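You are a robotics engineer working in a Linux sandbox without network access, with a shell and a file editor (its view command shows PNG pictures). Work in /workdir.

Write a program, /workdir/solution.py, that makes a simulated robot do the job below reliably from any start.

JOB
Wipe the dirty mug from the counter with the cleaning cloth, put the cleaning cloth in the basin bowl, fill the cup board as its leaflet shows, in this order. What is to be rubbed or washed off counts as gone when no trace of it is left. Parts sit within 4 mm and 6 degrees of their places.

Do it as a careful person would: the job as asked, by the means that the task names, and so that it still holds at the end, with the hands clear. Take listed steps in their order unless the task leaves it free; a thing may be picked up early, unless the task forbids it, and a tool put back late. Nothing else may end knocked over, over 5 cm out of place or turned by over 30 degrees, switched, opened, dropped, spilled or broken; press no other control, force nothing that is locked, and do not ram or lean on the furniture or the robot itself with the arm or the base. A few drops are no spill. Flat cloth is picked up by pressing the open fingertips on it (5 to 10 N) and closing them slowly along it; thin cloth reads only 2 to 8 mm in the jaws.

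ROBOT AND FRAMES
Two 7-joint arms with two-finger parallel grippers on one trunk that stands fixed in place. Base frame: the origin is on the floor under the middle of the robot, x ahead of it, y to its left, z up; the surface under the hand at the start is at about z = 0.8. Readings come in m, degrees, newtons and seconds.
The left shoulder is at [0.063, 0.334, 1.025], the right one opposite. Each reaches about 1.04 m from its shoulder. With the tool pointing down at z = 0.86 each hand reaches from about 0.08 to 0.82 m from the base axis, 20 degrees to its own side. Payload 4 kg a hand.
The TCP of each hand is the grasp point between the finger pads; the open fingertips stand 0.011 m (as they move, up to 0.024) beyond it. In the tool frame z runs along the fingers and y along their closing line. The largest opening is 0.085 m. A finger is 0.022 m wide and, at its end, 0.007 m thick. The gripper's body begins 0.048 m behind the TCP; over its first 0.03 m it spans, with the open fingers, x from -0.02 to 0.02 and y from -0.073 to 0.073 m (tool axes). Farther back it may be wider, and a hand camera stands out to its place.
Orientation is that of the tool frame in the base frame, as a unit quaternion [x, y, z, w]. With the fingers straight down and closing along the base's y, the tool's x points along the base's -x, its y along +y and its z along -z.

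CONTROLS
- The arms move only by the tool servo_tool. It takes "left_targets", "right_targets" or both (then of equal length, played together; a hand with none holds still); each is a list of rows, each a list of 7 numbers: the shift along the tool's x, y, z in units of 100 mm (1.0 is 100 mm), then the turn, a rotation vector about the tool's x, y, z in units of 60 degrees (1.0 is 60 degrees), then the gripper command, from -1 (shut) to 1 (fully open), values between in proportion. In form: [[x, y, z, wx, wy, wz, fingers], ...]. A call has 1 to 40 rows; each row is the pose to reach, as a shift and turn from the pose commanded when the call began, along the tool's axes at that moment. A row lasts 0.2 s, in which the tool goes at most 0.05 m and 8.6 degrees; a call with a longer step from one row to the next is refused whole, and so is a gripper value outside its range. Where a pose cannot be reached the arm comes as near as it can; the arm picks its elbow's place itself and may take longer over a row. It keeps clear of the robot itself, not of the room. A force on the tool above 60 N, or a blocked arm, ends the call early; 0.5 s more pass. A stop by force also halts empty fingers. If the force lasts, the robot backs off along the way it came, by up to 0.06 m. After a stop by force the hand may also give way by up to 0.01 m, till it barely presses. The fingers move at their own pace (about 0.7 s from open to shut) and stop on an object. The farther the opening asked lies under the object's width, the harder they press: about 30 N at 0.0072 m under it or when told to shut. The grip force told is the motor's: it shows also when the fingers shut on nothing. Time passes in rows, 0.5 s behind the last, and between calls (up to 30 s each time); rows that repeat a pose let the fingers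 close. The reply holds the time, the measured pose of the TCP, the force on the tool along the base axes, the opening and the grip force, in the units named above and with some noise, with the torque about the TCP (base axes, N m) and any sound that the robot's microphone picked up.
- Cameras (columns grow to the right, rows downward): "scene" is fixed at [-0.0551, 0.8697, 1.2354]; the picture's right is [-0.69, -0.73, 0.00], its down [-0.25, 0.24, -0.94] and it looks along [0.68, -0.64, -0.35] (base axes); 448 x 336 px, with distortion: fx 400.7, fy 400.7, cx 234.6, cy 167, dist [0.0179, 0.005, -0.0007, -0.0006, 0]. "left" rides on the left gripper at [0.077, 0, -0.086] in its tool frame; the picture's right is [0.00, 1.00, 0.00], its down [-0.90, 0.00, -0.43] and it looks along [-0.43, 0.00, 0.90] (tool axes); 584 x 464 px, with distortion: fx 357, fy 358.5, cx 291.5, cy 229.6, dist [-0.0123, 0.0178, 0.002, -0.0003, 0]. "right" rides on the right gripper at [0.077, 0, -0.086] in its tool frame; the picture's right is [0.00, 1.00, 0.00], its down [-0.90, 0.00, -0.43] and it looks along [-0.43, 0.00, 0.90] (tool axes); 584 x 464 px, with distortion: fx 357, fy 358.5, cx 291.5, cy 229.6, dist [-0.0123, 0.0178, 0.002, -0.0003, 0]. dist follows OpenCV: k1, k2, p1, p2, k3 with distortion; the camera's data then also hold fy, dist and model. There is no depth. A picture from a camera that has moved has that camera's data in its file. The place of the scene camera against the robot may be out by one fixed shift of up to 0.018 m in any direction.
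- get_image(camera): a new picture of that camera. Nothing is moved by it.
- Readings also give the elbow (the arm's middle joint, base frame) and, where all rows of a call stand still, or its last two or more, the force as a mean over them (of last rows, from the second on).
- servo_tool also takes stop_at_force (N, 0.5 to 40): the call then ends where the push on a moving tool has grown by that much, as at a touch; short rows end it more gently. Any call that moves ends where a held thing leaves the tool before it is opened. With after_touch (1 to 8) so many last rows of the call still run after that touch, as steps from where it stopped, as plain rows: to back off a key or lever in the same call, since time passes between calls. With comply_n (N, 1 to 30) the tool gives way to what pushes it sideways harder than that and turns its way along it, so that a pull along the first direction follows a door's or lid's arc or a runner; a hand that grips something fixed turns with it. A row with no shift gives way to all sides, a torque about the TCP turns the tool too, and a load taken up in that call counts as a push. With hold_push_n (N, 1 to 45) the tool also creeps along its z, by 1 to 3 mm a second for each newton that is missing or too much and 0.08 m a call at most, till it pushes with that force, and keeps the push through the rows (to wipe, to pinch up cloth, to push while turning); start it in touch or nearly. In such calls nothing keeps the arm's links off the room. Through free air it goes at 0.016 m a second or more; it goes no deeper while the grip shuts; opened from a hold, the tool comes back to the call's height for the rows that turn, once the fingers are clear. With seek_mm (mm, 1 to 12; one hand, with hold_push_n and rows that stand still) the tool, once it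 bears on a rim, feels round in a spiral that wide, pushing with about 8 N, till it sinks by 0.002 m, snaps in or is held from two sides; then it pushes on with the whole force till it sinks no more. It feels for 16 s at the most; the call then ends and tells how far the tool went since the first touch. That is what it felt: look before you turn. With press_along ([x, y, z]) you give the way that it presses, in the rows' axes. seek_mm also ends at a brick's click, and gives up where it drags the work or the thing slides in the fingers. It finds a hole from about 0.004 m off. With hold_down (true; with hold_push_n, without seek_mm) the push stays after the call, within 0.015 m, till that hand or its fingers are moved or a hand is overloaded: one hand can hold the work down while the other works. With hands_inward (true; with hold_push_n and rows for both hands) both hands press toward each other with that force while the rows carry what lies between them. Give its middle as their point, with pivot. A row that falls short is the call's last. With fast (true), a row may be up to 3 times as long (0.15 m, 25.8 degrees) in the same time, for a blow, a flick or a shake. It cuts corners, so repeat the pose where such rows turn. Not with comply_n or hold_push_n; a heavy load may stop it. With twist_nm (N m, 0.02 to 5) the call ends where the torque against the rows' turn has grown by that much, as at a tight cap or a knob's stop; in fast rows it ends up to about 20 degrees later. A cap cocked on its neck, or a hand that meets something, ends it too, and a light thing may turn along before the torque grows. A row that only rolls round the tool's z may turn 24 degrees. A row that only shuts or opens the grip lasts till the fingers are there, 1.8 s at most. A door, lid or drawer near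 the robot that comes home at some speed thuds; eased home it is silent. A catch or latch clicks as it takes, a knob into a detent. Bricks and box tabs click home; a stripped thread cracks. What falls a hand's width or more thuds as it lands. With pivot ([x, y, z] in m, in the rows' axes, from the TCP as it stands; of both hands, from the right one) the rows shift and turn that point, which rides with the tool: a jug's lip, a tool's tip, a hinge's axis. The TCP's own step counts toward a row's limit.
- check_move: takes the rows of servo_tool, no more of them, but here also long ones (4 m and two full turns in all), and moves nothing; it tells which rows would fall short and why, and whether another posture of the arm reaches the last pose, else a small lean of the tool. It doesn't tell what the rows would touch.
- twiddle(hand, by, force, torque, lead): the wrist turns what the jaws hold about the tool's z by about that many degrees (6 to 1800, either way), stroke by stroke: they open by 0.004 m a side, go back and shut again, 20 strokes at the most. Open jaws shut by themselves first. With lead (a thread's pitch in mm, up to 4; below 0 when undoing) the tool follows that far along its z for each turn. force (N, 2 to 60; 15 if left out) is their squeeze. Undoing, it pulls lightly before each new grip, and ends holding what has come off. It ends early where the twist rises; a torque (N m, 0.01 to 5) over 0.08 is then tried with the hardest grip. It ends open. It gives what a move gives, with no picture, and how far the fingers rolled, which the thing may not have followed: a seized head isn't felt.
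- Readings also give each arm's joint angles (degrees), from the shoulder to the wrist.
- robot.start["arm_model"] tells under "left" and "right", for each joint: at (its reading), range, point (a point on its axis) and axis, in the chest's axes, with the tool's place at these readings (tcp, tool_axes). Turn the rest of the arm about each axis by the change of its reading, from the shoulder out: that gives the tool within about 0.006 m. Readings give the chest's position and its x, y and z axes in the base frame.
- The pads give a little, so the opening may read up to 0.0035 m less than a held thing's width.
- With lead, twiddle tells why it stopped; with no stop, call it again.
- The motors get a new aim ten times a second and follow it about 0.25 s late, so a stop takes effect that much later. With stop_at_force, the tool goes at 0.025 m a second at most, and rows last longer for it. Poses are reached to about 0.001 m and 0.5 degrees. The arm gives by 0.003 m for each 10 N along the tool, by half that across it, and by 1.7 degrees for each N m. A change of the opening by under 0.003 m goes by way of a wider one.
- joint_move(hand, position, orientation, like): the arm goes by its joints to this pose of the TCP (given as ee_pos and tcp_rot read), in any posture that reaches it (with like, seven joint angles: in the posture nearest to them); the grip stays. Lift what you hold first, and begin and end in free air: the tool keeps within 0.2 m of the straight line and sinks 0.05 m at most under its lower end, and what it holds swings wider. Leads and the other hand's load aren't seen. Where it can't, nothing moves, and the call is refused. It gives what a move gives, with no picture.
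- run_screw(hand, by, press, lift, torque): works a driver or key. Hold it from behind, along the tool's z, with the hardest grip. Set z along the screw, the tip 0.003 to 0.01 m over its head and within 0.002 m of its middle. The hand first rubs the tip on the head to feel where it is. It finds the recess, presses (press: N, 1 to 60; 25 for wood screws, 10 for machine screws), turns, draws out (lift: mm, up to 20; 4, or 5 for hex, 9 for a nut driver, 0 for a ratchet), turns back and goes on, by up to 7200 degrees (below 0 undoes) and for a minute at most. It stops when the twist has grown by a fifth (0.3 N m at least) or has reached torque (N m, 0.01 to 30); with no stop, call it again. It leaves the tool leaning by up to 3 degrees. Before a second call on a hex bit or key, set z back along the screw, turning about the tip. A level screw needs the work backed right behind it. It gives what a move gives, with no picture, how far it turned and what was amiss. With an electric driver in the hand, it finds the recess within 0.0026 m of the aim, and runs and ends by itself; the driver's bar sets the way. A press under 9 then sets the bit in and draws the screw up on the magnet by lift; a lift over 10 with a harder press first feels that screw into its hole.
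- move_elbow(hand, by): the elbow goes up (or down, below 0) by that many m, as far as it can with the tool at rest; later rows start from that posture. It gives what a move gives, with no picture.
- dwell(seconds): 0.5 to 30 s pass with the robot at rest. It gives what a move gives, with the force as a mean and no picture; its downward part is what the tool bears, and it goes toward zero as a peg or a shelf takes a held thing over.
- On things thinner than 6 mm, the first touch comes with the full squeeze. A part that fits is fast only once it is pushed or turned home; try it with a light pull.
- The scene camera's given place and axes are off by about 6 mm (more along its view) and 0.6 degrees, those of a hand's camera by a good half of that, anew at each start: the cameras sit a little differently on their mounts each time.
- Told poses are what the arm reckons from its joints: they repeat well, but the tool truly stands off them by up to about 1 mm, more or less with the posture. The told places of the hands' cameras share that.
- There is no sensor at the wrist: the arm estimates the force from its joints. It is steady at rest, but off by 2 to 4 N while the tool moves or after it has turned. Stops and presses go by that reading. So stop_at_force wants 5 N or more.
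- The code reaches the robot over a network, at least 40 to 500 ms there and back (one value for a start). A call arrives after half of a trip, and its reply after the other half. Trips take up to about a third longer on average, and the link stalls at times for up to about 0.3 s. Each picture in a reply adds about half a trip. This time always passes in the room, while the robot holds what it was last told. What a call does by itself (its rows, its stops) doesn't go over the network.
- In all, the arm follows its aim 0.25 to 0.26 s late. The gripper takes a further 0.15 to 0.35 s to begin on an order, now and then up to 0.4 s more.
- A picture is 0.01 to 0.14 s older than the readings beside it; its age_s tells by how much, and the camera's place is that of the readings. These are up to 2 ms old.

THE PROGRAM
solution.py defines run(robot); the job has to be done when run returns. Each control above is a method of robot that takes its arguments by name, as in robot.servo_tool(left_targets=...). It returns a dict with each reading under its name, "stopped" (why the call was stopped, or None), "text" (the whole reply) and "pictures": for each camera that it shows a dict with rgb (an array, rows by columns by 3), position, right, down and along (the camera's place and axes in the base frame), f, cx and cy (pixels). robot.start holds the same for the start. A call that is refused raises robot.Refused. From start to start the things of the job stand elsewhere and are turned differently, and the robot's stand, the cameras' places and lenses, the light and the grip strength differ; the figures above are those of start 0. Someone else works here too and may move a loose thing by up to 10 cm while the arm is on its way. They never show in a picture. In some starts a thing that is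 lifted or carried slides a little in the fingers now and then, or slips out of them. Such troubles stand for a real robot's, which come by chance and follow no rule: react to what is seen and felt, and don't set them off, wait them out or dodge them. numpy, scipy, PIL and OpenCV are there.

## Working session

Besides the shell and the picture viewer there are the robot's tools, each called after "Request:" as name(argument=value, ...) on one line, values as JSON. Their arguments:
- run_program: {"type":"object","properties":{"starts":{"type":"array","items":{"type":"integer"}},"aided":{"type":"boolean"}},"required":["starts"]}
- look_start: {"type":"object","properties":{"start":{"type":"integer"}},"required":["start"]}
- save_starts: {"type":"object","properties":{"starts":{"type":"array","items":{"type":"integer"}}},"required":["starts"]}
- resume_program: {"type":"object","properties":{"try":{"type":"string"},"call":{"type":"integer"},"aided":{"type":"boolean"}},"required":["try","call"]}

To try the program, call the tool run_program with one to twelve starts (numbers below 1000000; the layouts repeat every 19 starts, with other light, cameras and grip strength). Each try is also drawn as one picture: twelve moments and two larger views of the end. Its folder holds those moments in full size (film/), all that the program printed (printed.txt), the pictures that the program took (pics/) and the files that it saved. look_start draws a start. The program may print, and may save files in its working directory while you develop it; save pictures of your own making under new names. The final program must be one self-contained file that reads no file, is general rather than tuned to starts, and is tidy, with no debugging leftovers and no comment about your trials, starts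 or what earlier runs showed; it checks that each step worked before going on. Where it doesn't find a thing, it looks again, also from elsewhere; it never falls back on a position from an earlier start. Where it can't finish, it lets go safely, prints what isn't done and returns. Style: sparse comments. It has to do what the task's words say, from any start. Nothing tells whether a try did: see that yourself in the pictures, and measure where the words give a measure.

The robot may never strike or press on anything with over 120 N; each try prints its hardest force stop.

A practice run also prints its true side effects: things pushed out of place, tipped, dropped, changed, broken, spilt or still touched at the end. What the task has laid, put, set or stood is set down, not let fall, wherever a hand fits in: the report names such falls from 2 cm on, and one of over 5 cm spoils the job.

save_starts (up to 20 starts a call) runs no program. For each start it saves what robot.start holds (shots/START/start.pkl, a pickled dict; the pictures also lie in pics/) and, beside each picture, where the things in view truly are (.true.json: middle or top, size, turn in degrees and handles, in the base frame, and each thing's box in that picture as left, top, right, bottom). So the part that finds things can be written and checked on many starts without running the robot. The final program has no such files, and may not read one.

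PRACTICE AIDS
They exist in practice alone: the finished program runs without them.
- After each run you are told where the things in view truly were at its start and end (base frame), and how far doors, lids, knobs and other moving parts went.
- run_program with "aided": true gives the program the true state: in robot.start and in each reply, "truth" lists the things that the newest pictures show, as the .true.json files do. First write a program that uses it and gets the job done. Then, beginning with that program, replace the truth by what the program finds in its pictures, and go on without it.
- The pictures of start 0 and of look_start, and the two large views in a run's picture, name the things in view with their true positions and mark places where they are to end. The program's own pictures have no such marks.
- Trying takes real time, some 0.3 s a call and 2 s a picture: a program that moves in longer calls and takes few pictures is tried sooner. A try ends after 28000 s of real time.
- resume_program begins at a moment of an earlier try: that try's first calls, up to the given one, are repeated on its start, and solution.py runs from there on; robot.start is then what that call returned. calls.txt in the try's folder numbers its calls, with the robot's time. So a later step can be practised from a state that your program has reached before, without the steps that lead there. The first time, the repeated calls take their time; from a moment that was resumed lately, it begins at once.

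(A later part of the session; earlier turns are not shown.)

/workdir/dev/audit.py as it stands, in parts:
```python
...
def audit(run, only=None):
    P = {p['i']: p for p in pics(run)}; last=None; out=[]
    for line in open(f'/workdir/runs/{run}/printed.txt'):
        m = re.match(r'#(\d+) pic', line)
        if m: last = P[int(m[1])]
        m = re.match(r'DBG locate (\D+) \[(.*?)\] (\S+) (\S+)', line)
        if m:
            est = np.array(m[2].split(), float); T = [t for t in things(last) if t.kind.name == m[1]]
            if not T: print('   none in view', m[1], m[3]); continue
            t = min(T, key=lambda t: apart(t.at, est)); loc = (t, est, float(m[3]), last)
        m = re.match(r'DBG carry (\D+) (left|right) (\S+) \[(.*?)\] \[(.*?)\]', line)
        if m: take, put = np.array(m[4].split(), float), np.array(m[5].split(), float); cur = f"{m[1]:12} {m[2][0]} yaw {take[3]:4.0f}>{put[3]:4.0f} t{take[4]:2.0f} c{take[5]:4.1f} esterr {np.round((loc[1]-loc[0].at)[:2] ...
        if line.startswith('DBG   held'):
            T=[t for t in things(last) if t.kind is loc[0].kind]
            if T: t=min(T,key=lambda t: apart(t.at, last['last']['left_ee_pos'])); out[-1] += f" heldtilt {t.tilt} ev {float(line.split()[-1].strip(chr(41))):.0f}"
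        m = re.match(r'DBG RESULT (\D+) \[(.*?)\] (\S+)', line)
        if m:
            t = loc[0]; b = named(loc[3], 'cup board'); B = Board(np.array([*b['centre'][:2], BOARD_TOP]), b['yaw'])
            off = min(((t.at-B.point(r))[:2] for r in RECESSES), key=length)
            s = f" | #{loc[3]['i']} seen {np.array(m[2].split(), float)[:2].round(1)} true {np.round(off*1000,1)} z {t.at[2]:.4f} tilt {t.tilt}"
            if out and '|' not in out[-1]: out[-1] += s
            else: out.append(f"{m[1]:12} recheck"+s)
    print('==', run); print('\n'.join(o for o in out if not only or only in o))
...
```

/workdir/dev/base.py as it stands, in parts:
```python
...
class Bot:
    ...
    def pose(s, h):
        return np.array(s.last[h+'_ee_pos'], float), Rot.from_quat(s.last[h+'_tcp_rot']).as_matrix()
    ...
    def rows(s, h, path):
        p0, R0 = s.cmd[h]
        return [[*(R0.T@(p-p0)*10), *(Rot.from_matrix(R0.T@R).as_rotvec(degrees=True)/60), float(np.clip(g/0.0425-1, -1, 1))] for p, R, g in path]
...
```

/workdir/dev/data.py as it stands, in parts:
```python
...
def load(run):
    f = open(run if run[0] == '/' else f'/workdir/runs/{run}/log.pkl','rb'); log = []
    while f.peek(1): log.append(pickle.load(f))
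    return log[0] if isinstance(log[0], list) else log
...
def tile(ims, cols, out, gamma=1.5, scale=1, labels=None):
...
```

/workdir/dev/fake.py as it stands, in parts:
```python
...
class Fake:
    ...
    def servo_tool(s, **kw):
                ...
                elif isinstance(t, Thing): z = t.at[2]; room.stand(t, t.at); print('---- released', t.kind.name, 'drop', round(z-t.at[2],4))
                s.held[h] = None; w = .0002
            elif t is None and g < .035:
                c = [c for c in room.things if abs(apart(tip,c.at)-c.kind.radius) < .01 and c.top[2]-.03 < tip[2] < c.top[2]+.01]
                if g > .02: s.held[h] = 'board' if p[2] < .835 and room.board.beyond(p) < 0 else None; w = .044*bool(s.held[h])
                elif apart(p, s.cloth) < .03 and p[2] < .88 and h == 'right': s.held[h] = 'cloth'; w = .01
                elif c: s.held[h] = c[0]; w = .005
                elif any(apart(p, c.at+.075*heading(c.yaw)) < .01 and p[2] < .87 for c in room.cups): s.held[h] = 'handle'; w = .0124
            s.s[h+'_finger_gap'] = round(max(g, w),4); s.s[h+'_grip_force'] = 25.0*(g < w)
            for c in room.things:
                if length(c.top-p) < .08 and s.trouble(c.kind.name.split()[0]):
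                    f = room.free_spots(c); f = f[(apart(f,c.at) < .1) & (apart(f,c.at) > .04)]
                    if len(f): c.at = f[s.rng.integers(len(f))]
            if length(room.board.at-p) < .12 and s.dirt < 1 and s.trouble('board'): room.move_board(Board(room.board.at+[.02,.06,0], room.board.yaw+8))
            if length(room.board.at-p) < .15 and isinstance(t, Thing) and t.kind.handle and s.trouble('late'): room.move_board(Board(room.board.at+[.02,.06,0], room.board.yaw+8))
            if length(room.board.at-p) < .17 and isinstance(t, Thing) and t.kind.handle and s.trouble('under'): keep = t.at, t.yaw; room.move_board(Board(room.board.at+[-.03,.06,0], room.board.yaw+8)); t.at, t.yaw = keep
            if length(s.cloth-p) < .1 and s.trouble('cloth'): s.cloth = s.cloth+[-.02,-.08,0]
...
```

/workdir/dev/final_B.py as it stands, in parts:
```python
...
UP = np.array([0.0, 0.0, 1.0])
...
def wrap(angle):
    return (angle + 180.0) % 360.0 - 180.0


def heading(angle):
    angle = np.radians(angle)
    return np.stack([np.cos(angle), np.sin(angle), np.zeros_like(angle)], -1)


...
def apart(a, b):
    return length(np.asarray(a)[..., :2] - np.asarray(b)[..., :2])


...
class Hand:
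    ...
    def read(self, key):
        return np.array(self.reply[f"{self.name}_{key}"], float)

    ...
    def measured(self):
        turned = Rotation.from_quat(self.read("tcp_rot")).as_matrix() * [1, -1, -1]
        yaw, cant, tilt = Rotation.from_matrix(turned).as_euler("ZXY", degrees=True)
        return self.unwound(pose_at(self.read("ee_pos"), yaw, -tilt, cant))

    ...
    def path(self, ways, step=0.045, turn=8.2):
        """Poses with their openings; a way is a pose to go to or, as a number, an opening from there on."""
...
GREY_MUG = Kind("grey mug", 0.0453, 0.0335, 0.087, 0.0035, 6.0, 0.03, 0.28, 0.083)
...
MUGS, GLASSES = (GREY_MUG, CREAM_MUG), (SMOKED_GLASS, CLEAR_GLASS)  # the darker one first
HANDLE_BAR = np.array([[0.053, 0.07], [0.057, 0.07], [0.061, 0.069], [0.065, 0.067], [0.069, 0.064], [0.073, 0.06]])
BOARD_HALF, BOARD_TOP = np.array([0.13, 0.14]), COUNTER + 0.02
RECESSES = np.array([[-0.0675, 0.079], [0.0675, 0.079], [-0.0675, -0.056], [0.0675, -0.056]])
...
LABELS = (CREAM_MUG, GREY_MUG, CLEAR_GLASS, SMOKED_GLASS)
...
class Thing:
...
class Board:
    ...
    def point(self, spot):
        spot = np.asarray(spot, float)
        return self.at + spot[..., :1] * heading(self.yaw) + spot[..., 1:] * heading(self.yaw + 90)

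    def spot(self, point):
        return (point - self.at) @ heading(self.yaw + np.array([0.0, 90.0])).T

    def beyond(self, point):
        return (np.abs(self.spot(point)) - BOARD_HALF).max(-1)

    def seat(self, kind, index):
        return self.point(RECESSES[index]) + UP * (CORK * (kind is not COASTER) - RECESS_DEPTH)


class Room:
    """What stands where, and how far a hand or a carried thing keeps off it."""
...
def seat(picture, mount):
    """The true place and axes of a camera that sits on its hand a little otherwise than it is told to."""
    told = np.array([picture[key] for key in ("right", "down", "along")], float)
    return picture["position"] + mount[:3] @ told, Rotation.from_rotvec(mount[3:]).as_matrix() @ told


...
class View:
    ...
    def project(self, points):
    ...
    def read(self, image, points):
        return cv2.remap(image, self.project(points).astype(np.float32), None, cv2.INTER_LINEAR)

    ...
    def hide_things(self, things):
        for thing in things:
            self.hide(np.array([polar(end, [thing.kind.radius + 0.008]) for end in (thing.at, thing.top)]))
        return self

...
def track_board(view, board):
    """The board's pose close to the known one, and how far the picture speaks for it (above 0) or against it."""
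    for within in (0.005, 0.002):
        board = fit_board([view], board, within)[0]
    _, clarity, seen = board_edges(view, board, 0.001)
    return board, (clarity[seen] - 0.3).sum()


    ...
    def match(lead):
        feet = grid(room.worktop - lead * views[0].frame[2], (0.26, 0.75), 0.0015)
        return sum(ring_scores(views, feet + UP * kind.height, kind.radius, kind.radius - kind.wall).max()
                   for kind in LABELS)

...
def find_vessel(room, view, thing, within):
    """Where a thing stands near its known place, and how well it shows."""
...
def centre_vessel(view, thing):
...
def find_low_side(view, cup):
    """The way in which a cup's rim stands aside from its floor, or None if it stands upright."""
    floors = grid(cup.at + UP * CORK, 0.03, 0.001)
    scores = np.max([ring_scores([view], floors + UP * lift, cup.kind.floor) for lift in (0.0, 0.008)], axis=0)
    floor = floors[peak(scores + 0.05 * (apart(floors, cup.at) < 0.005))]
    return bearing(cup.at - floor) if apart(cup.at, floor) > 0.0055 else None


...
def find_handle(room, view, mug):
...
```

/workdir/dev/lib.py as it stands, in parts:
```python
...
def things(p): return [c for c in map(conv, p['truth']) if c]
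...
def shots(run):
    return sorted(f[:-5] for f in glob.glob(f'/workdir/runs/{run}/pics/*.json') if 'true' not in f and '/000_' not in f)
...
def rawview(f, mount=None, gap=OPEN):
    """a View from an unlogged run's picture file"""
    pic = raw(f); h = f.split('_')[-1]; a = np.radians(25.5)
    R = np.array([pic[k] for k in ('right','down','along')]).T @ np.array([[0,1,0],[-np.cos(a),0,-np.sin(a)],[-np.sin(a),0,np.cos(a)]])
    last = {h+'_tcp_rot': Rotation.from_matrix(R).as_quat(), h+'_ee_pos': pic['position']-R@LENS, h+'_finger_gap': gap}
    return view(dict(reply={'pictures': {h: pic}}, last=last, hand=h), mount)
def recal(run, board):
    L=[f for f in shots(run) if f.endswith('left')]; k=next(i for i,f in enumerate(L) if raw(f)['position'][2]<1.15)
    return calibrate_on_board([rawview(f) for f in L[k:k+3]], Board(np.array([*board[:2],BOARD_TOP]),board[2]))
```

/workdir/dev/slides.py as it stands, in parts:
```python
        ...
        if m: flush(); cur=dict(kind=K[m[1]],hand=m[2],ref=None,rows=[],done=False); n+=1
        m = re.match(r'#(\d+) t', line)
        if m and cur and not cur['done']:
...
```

View /tmp/mg.png

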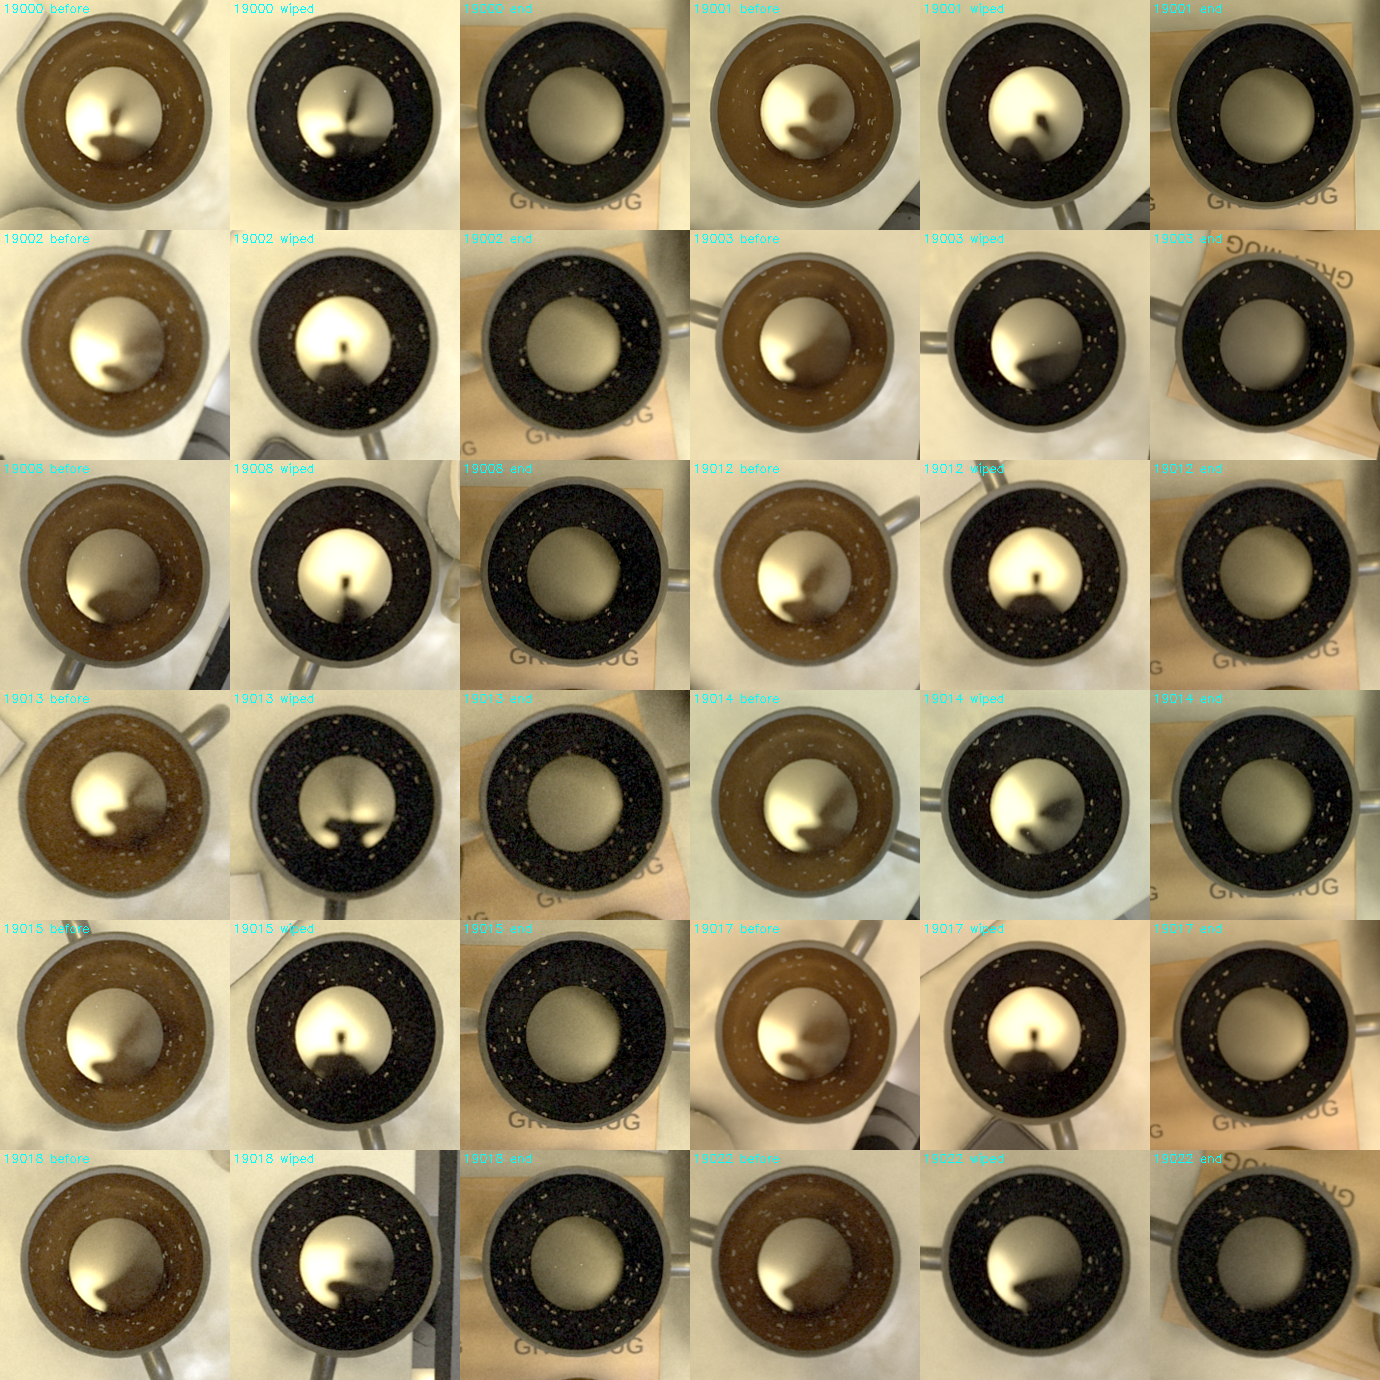

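View /workdir/runs/019_start19003/film.png

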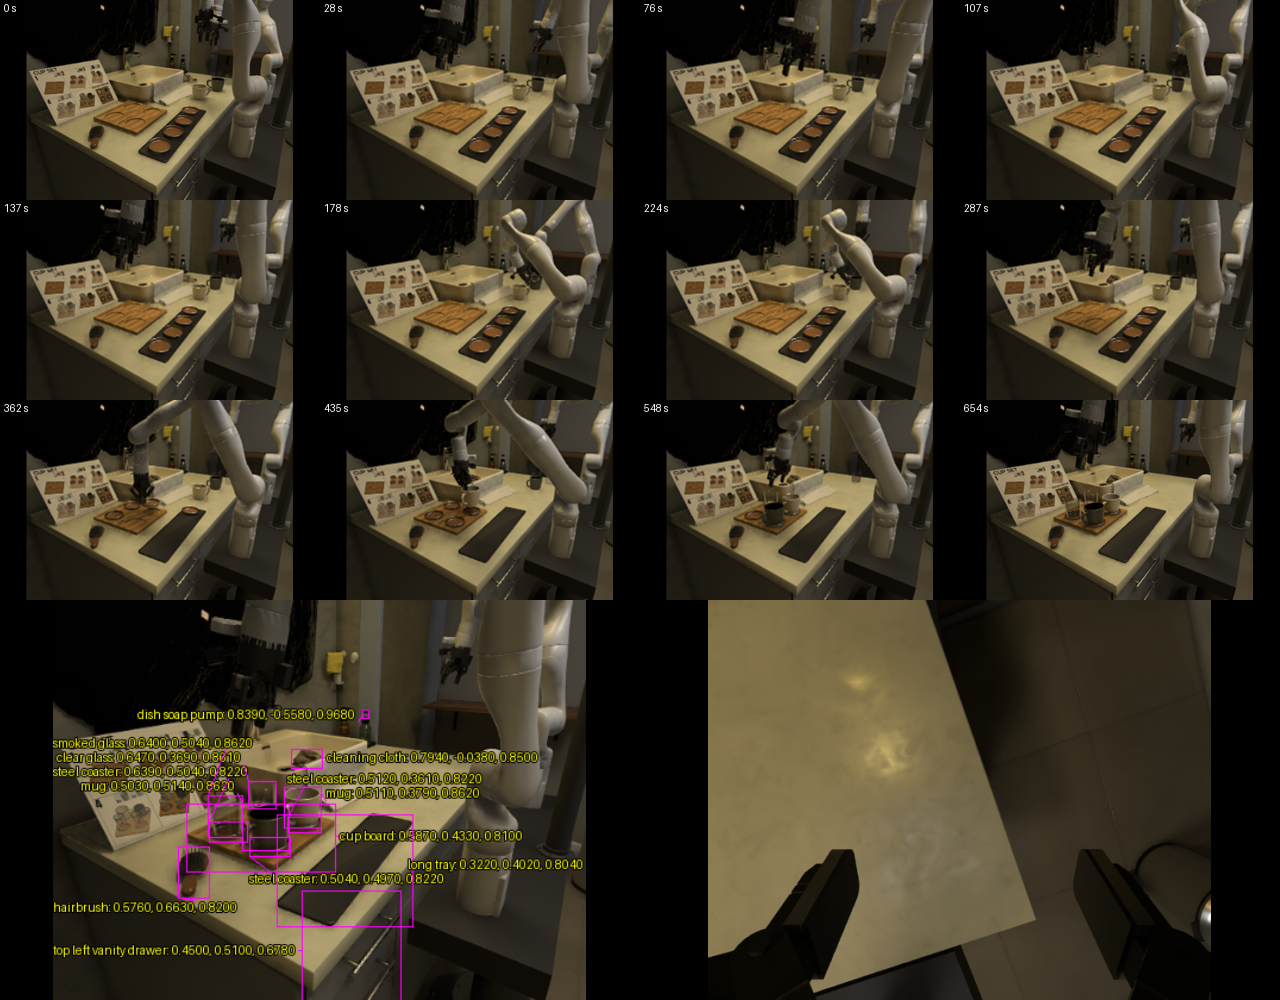

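```bash
cd /workdir; cat > /tmp/h.py <<'E'
exec(open('/workdir/dev/lib.py').read())
run='019_start19015'; b,m=recal(run,(0.666,0.378,-91)); print(b,m); B=Board(np.array([.667,.409,BOARD_TOP]),-91.); ims=[];lab=[]
for f in shots(run):
    n=int(os.path.basename(f)[:3])
    if n<300 or not f.endswith('left'): continue
    v=rawview(f,m)
    if abs(v.lens[2]-1.074)<0.004 and B.beyond(v.lens)<0:
        B,e=track_board(v,B); i=int(np.argmin([apart(v.lens,B.point(r)) for r in RECESSES])); k=LABELS[i]; t=Thing(k,B.seat(k,i)); room=Room(); room.board=B
        t.at,c=find_vessel(room,v,t,0.119); t.at=centre_vessel(v,t); print(n,k.name,round(c,2),(1000*(t.at-B.seat(k,i)))[:2].round(1),find_low_side(v,t),round(e))
        c=v.project(t.top); ims.append(cv2.getRectSubPix(v.rgb,(220,220),tuple(map(float,c)))); lab.append(n)
tile(ims,5,'/tmp/t.png',labels=lab,scale=1.2)
E
python3 /tmp/h.py
```

```text
Board(at=array([0.6658, 0.3794, 0.82  ]), yaw=np.float64(-90.85861028239434)) [-0.0007  0.0012  0.0053 -0.0012  0.0004 -0.    ]Traceback (most recent call last):
  File "/tmp/h.py", line 11, in <module>
    tile(ims,5,'/tmp/t.png',labels=lab,scale=1.2)
    ~~~~^^^^^^^^^^^^^^^^^^^^^^^^^^^^^^^^^^^^^^^^^
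  File "/workdir/dev/data.py", line 21, in tile
    h=max(m.shape[0] for m in ims); w=max(m.shape[1] for m in ims)
ValueError: max() iterable argument is empty
```

View /tmp/t.png

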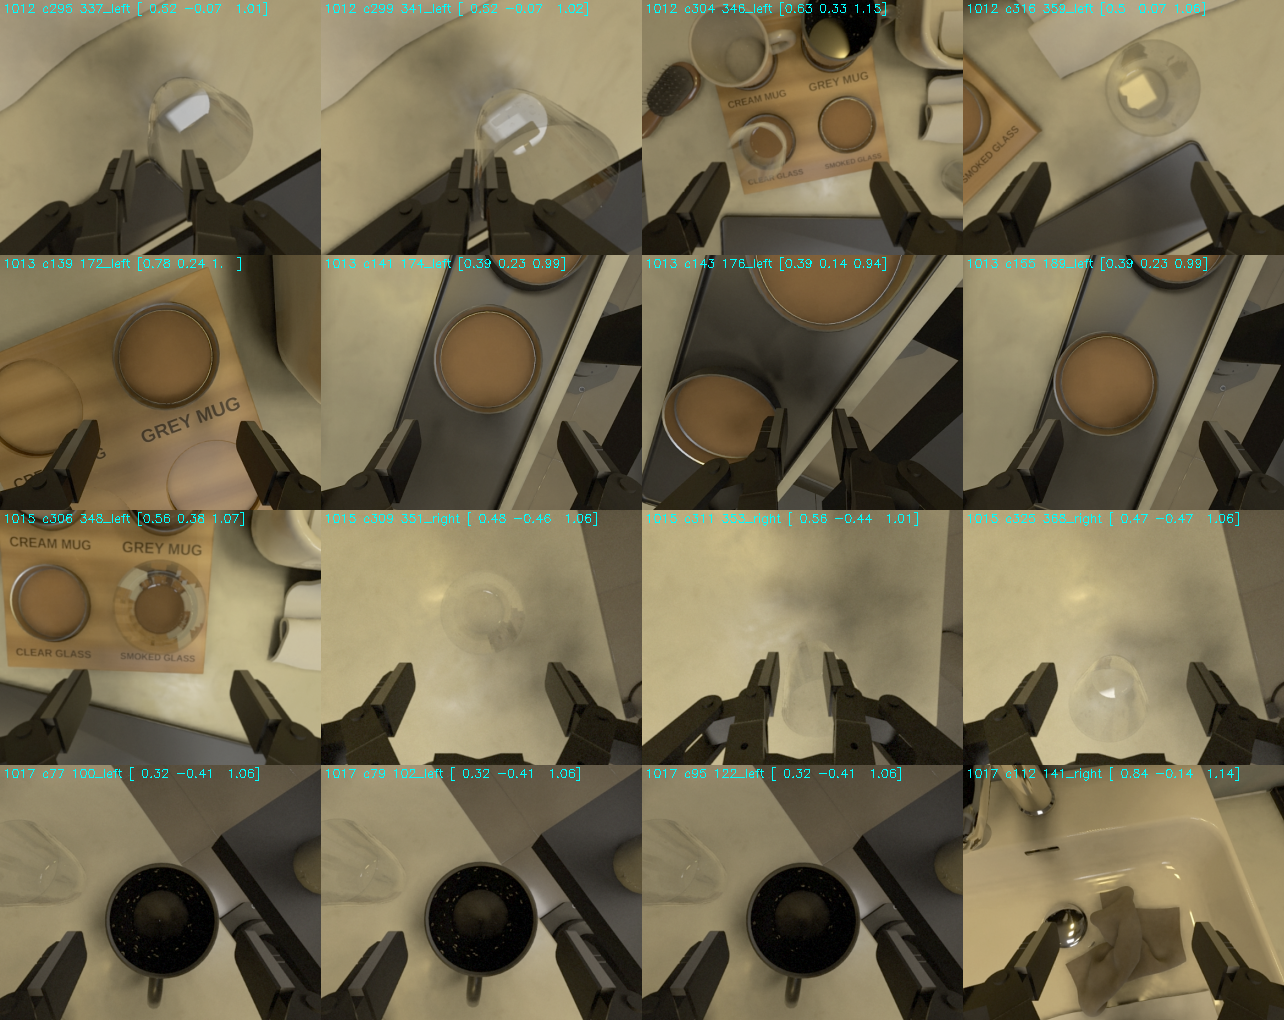

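```bash
cd /workdir; sed -i "s/abs(v.lens\[2\]-1.074)/abs(v.picture['position'][2]-1.074)/" /tmp/h.py; python3 /tmp/h.py
```

```text
Board(at=array([0.6658, 0.3794, 0.82  ]), yaw=np.float64(-90.85861028239434)) [-0.0007  0.0012  0.0053 -0.0012  0.0004 -0.    ]
303 grey mug 0.47 [0.  1.8] None 14
320 smoked glass 0.43 [-2.5  3. ] None 45
334 smoked glass 0.44 [-0.5  0.7] None 43
352 clear glass 0.41 [-1.5  3. ] None 39
367 clear glass 0.36 [-0.2  2.5] None 42
381 clear glass 0.34 [-0.2  0. ] None 43
383 cream mug 0.42 [0.2 1.5] None 13
398 cream mug 0.4 [-1.8  2.5] None 10
412 cream mug 0.39 [-1.  0.] None 12
427 cream mug 0.42 [-1.  0.] None 10
441 cream mug 0.41 [ 0.2 -1.5] None 10
456 cream mug 0.39 [ 0.  -0.5] None 11
458 grey mug 0.46 [0.  1.8] None 9
460 smoked glass 0.42 [-0.5  0.7] None 41
```

View /tmp/t.png

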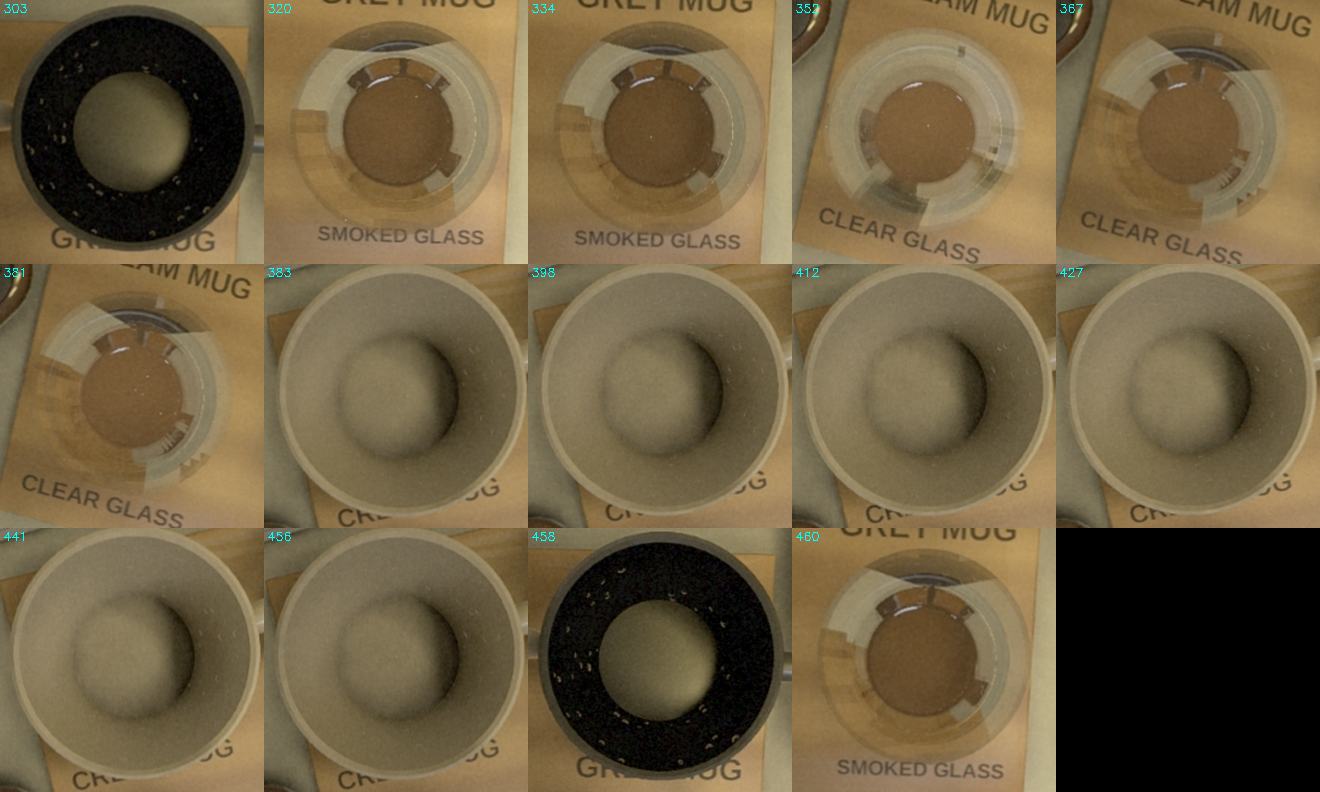

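```bash
cd /workdir; cat > /tmp/h.py <<'E'
exec(open('/workdir/dev/lib.py').read())
run='019_start19015'; b,m=recal(run,(0.666,0.378,-91)); B=Board(np.array([.667,.409,BOARD_TOP]),-91.); ims=[];lab=[]
for f in shots(run):
    n=int(os.path.basename(f)[:3])
    if n<200 or not f.endswith('left'): continue
    v=rawview(f,m); pose=v.hand.measured()
    if n>383 and n<456 and v.lens[2]<1.07: print('   ',n,pose.round(3))
    if abs(v.picture['position'][2]-1.075)<0.003 and apart(v.lens,B.point(RECESSES[0]))<0.05:
        k=LABELS[0]; t=Thing(k,B.seat(k,0)); room=Room(); room.board=B; room.bowl=np.array([.845,0,.828]); room.things=[t]+([Thing(GREY_MUG,B.seat(GREY_MUG,1),B.yaw)] if n>300 else [])
        t.at,c=find_vessel(room,v,t,0.119); t.at=centre_vessel(v,t); t.yaw=find_handle(room,v,t); B,e=track_board(v.hide_things(room.things),B)
        print(n,round(c,2),(1000*(t.at-B.seat(k,0)))[:2].round(1),'yaw',t.yaw,'board',round(B.yaw,1),round(e))
        c=v.project(t.at+UP*.065+0.06*heading(B.yaw)); im=cv2.resize(cv2.getRectSubPix(v.rgb,(100,100),tuple(map(float,c))),None,fx=3,fy=3,interpolation=cv2.INTER_CUBIC)
        for o,z in HANDLE_BAR[[0,-1]]:
            for s in (1,-1): cv2.circle(im,tuple(map(int,(v.project(t.at+UP*z+o*heading(t.yaw)+s*.006*heading(t.yaw+90))-c)*3+150)),1,(0,255,0),-1)
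        ims.append(im); lab.append(n)
tile(ims,4,'/tmp/t.png',labels=lab)
E
python3 /tmp/h.py
```

```text
225 0.43 [-1.8  5.3] yaw -88.0 board -90.9 32
240 0.44 [-1.6  2.1] yaw -87.0 board -90.8 32
255 0.41 [-1.1  0.9] yaw -85.5 board -90.8 34
269 0.42 [0.  1.1] yaw -86.0 board -90.8 33
383 0.41 [0.2 1.7] yaw -86.0 board -90.8 21
    385 [  0.711   0.453   0.944 -55.878  -0.035   6.267]
    390 [  0.71    0.454   0.942 -55.905  -0.047   6.351]
    392 [  0.709   0.455   0.943 -60.948  -0.105   6.443]
    398 [  0.701   0.487   0.969 -13.557  17.933  -0.194]
398 0.39 [-2.1  3.1] yaw -85.0 board -91.1 21
    400 [  0.709   0.454   0.943 -54.889  -0.017   6.477]
    404 [  0.709   0.454   0.942 -54.898  -0.089   6.229]
    406 [  0.709   0.452   0.942 -60.824  -0.134   6.228]
    412 [  0.702   0.485   0.969 -13.775  17.999  -0.017]
412 0.41 [-1.2  0.4] yaw -86.0 board -91.0 21
    415 [  0.709   0.453   0.943 -55.95    0.214   6.406]
    419 [  0.71    0.452   0.943 -55.949   0.143   6.148]
    421 [  0.71    0.453   0.942 -60.485   0.076   6.349]
    427 [  0.702   0.484   0.969 -13.57   17.861   0.202]
427 0.4 [-1.   0.2] yaw -86.0 board -91.0 21
    429 [  0.71    0.452   0.943 -56.072   0.146   6.26 ]
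    433 [  0.71    0.452   0.942 -56.084   0.123   6.304]
    435 [  0.711   0.451   0.942 -60.599   0.096   6.4  ]
    441 [  0.703   0.483   0.969 -13.963  17.873  -0.138]
441 0.4 [ 0.1 -1.2] yaw -85.5 board -90.9 21
    444 [  0.711   0.451   0.943 -55.436  -0.075   6.612]
    448 [  0.711   0.451   0.942 -55.453  -0.139   6.399]
    450 [  0.71    0.452   0.943 -60.568  -0.154   6.576]
456 0.4 [-0.1 -0.3] yaw -86.0 board -91.0 20
```

View /tmp/t.png

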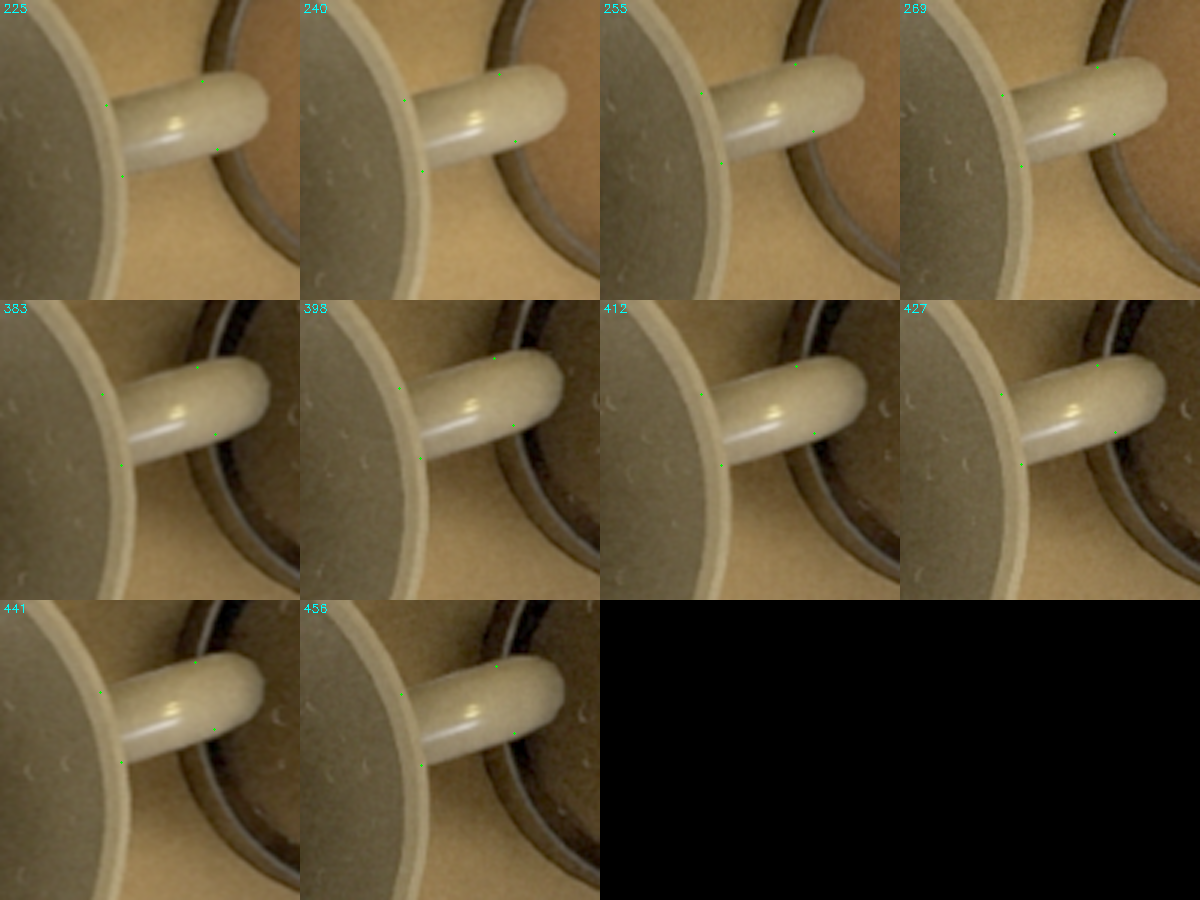

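```bash
cd /workdir; cat > /tmp/i.py <<'E'
exec(open('/workdir/dev/lib.py').read())
import re
K={k.name:k for k in (*MUGS,*GLASSES)}; rows=[]
def pose(r,h):
    H=Hand.__new__(Hand); H.reply=r; H.name=h; H.shoulder=np.array([0.063,0.334*(1 if h=='left' else -1),1.025]); return H.measured()
for run in sorted(os.path.basename(r) for r in glob.glob('/workdir/runs/01[3456]*')):
    log=load(run); cur=None
    for line in open(f'/workdir/runs/{run}/printed.txt'):
        m = re.match(r'DBG carry (\D+) (left|right) ', line)
        if m: cur=dict(kind=K[m[1]],hand=m[2],S=[]) if m[1] in K else None
        m = re.match(r'#(\d+) t', line)
        if m and cur:
            r=log[int(m[1])][2]; h=cur['hand']; tag=r['tag'].split('/')[-1]
            T=[t for t in things(r) if t.kind is cur['kind']] if r.get('truth') else []
            if not T or tag=='travel': continue
            S=cur['S']; S.append((pose(r,h),T[0],r[h+'_grip_force']>8))
            held=[i for i,s in enumerate(S) if s[2]]
            if held and held[0]>0 and len(S)==held[-1]+3:
                a,b,c,d=S[held[0]-1],S[held[0]],S[held[-1]],S[-1]; side=np.sign(a[0][5])
                rel=lambda p,t: wrap(p[3]-side*90-t.yaw); loc=lambda p,t: Board(p[:3],p[3]).spot(t.at)*[1,side]*1000
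                rows.append((cur['kind'].name,side,a[0][4],rel(a[0],a[1]),rel(b[0],b[1]),rel(c[0],d[1]),*(loc(c[0],d[1])-loc(a[0],a[1])))); cur=None
pickle.dump(rows,open('/tmp/tw.pkl','wb'))
im=np.full((1000,1500,3),255,np.uint8)
for j,k in enumerate(K):
    y0=125+250*j; cv2.line(im,(0,y0),(1500,y0),(0,0,0)); cv2.putText(im,k,(5,y0-100),0,0.6,(0,0,0))
    for a in range(-180,181,30): cv2.line(im,(750+4*a,y0-75),(750+4*a,y0+75),(200,200,200)); cv2.putText(im,str(a),(740+4*a,y0+95),0,0.4,(0,0,0))
    for r in rows:
        if r[0]==k: cv2.circle(im,(int(750+4*r[3]),int(y0-15*np.clip(wrap(r[5]-r[3]),-8,8))),3,(0,0,255) if r[1]>0 else (255,0,0),-1)
    R=np.array([r[1:] for r in rows if r[0]==k]); tw=wrap(R[:,4]-R[:,2]); ok=abs(tw)<12; print(k,len(R),'twist sd',tw[ok].std().round(1),'shift mean',R[ok,5:].mean(0).round(1),'sd',R[ok,5:].std(0).round(1),'corr',np.corrcoef(tw[ok]*R[ok,0],R[ok,5])[0,1].round(2))
    print([(n,round(abs((tw[ok]*np.exp(1j*n*np.radians(R[ok,2]))).mean()),2)) for n in range(8,33,2)])
cv2.imwrite('/tmp/t.png',im)
E
python3 /tmp/i.py | sed 's/np.float64//g'
```

```text
grey mug 154 twist sd 2.6 shift mean [ 0.4 -0.3] sd [12.7  1.5] corr 0.4
[(8, (0.22)), (10, (0.47)), (12, (0.1)), (14, (0.38)), (16, (0.39)), (18, (0.2)), (20, (0.19)), (22, (0.31)), (24, (0.46)), (26, (0.26)), (28, (0.18)), (30, (0.13)), (32, (0.42))]
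cream mug 74 twist sd 1.5 shift mean [-0.2 -0.7] sd [1.1 1.3] corr 0.76
[(8, (0.34)), (10, (0.34)), (12, (0.12)), (14, (0.47)), (16, (0.45)), (18, (0.34)), (20, (0.18)), (22, (0.35)), (24, (0.61)), (26, (0.4)), (28, (0.25)), (30, (0.31)), (32, (0.51))]
smoked glass 84 twist sd 2.9 shift mean [-1.2 -0.8] sd [1.7 1.1] corr 0.75
[(8, (0.64)), (10, (0.42)), (12, (0.11)), (14, (0.35)), (16, (0.5)), (18, (0.08)), (20, (0.19)), (22, (0.3)), (24, (0.73)), (26, (0.19)), (28, (0.03)), (30, (0.22)), (32, (0.35))]
clear glass 94 twist sd 3.0 shift mean [-0.4 -0.1] sd [3.1 3.3] corr 0.58
[(8, (0.3)), (10, (0.17)), (12, (0.09)), (14, (0.24)), (16, (0.22)), (18, (0.22)), (20, (0.33)), (22, (0.4)), (24, (0.25)), (26, (0.27)), (28, (0.28)), (30, (0.56)), (32, (0.22))]
```

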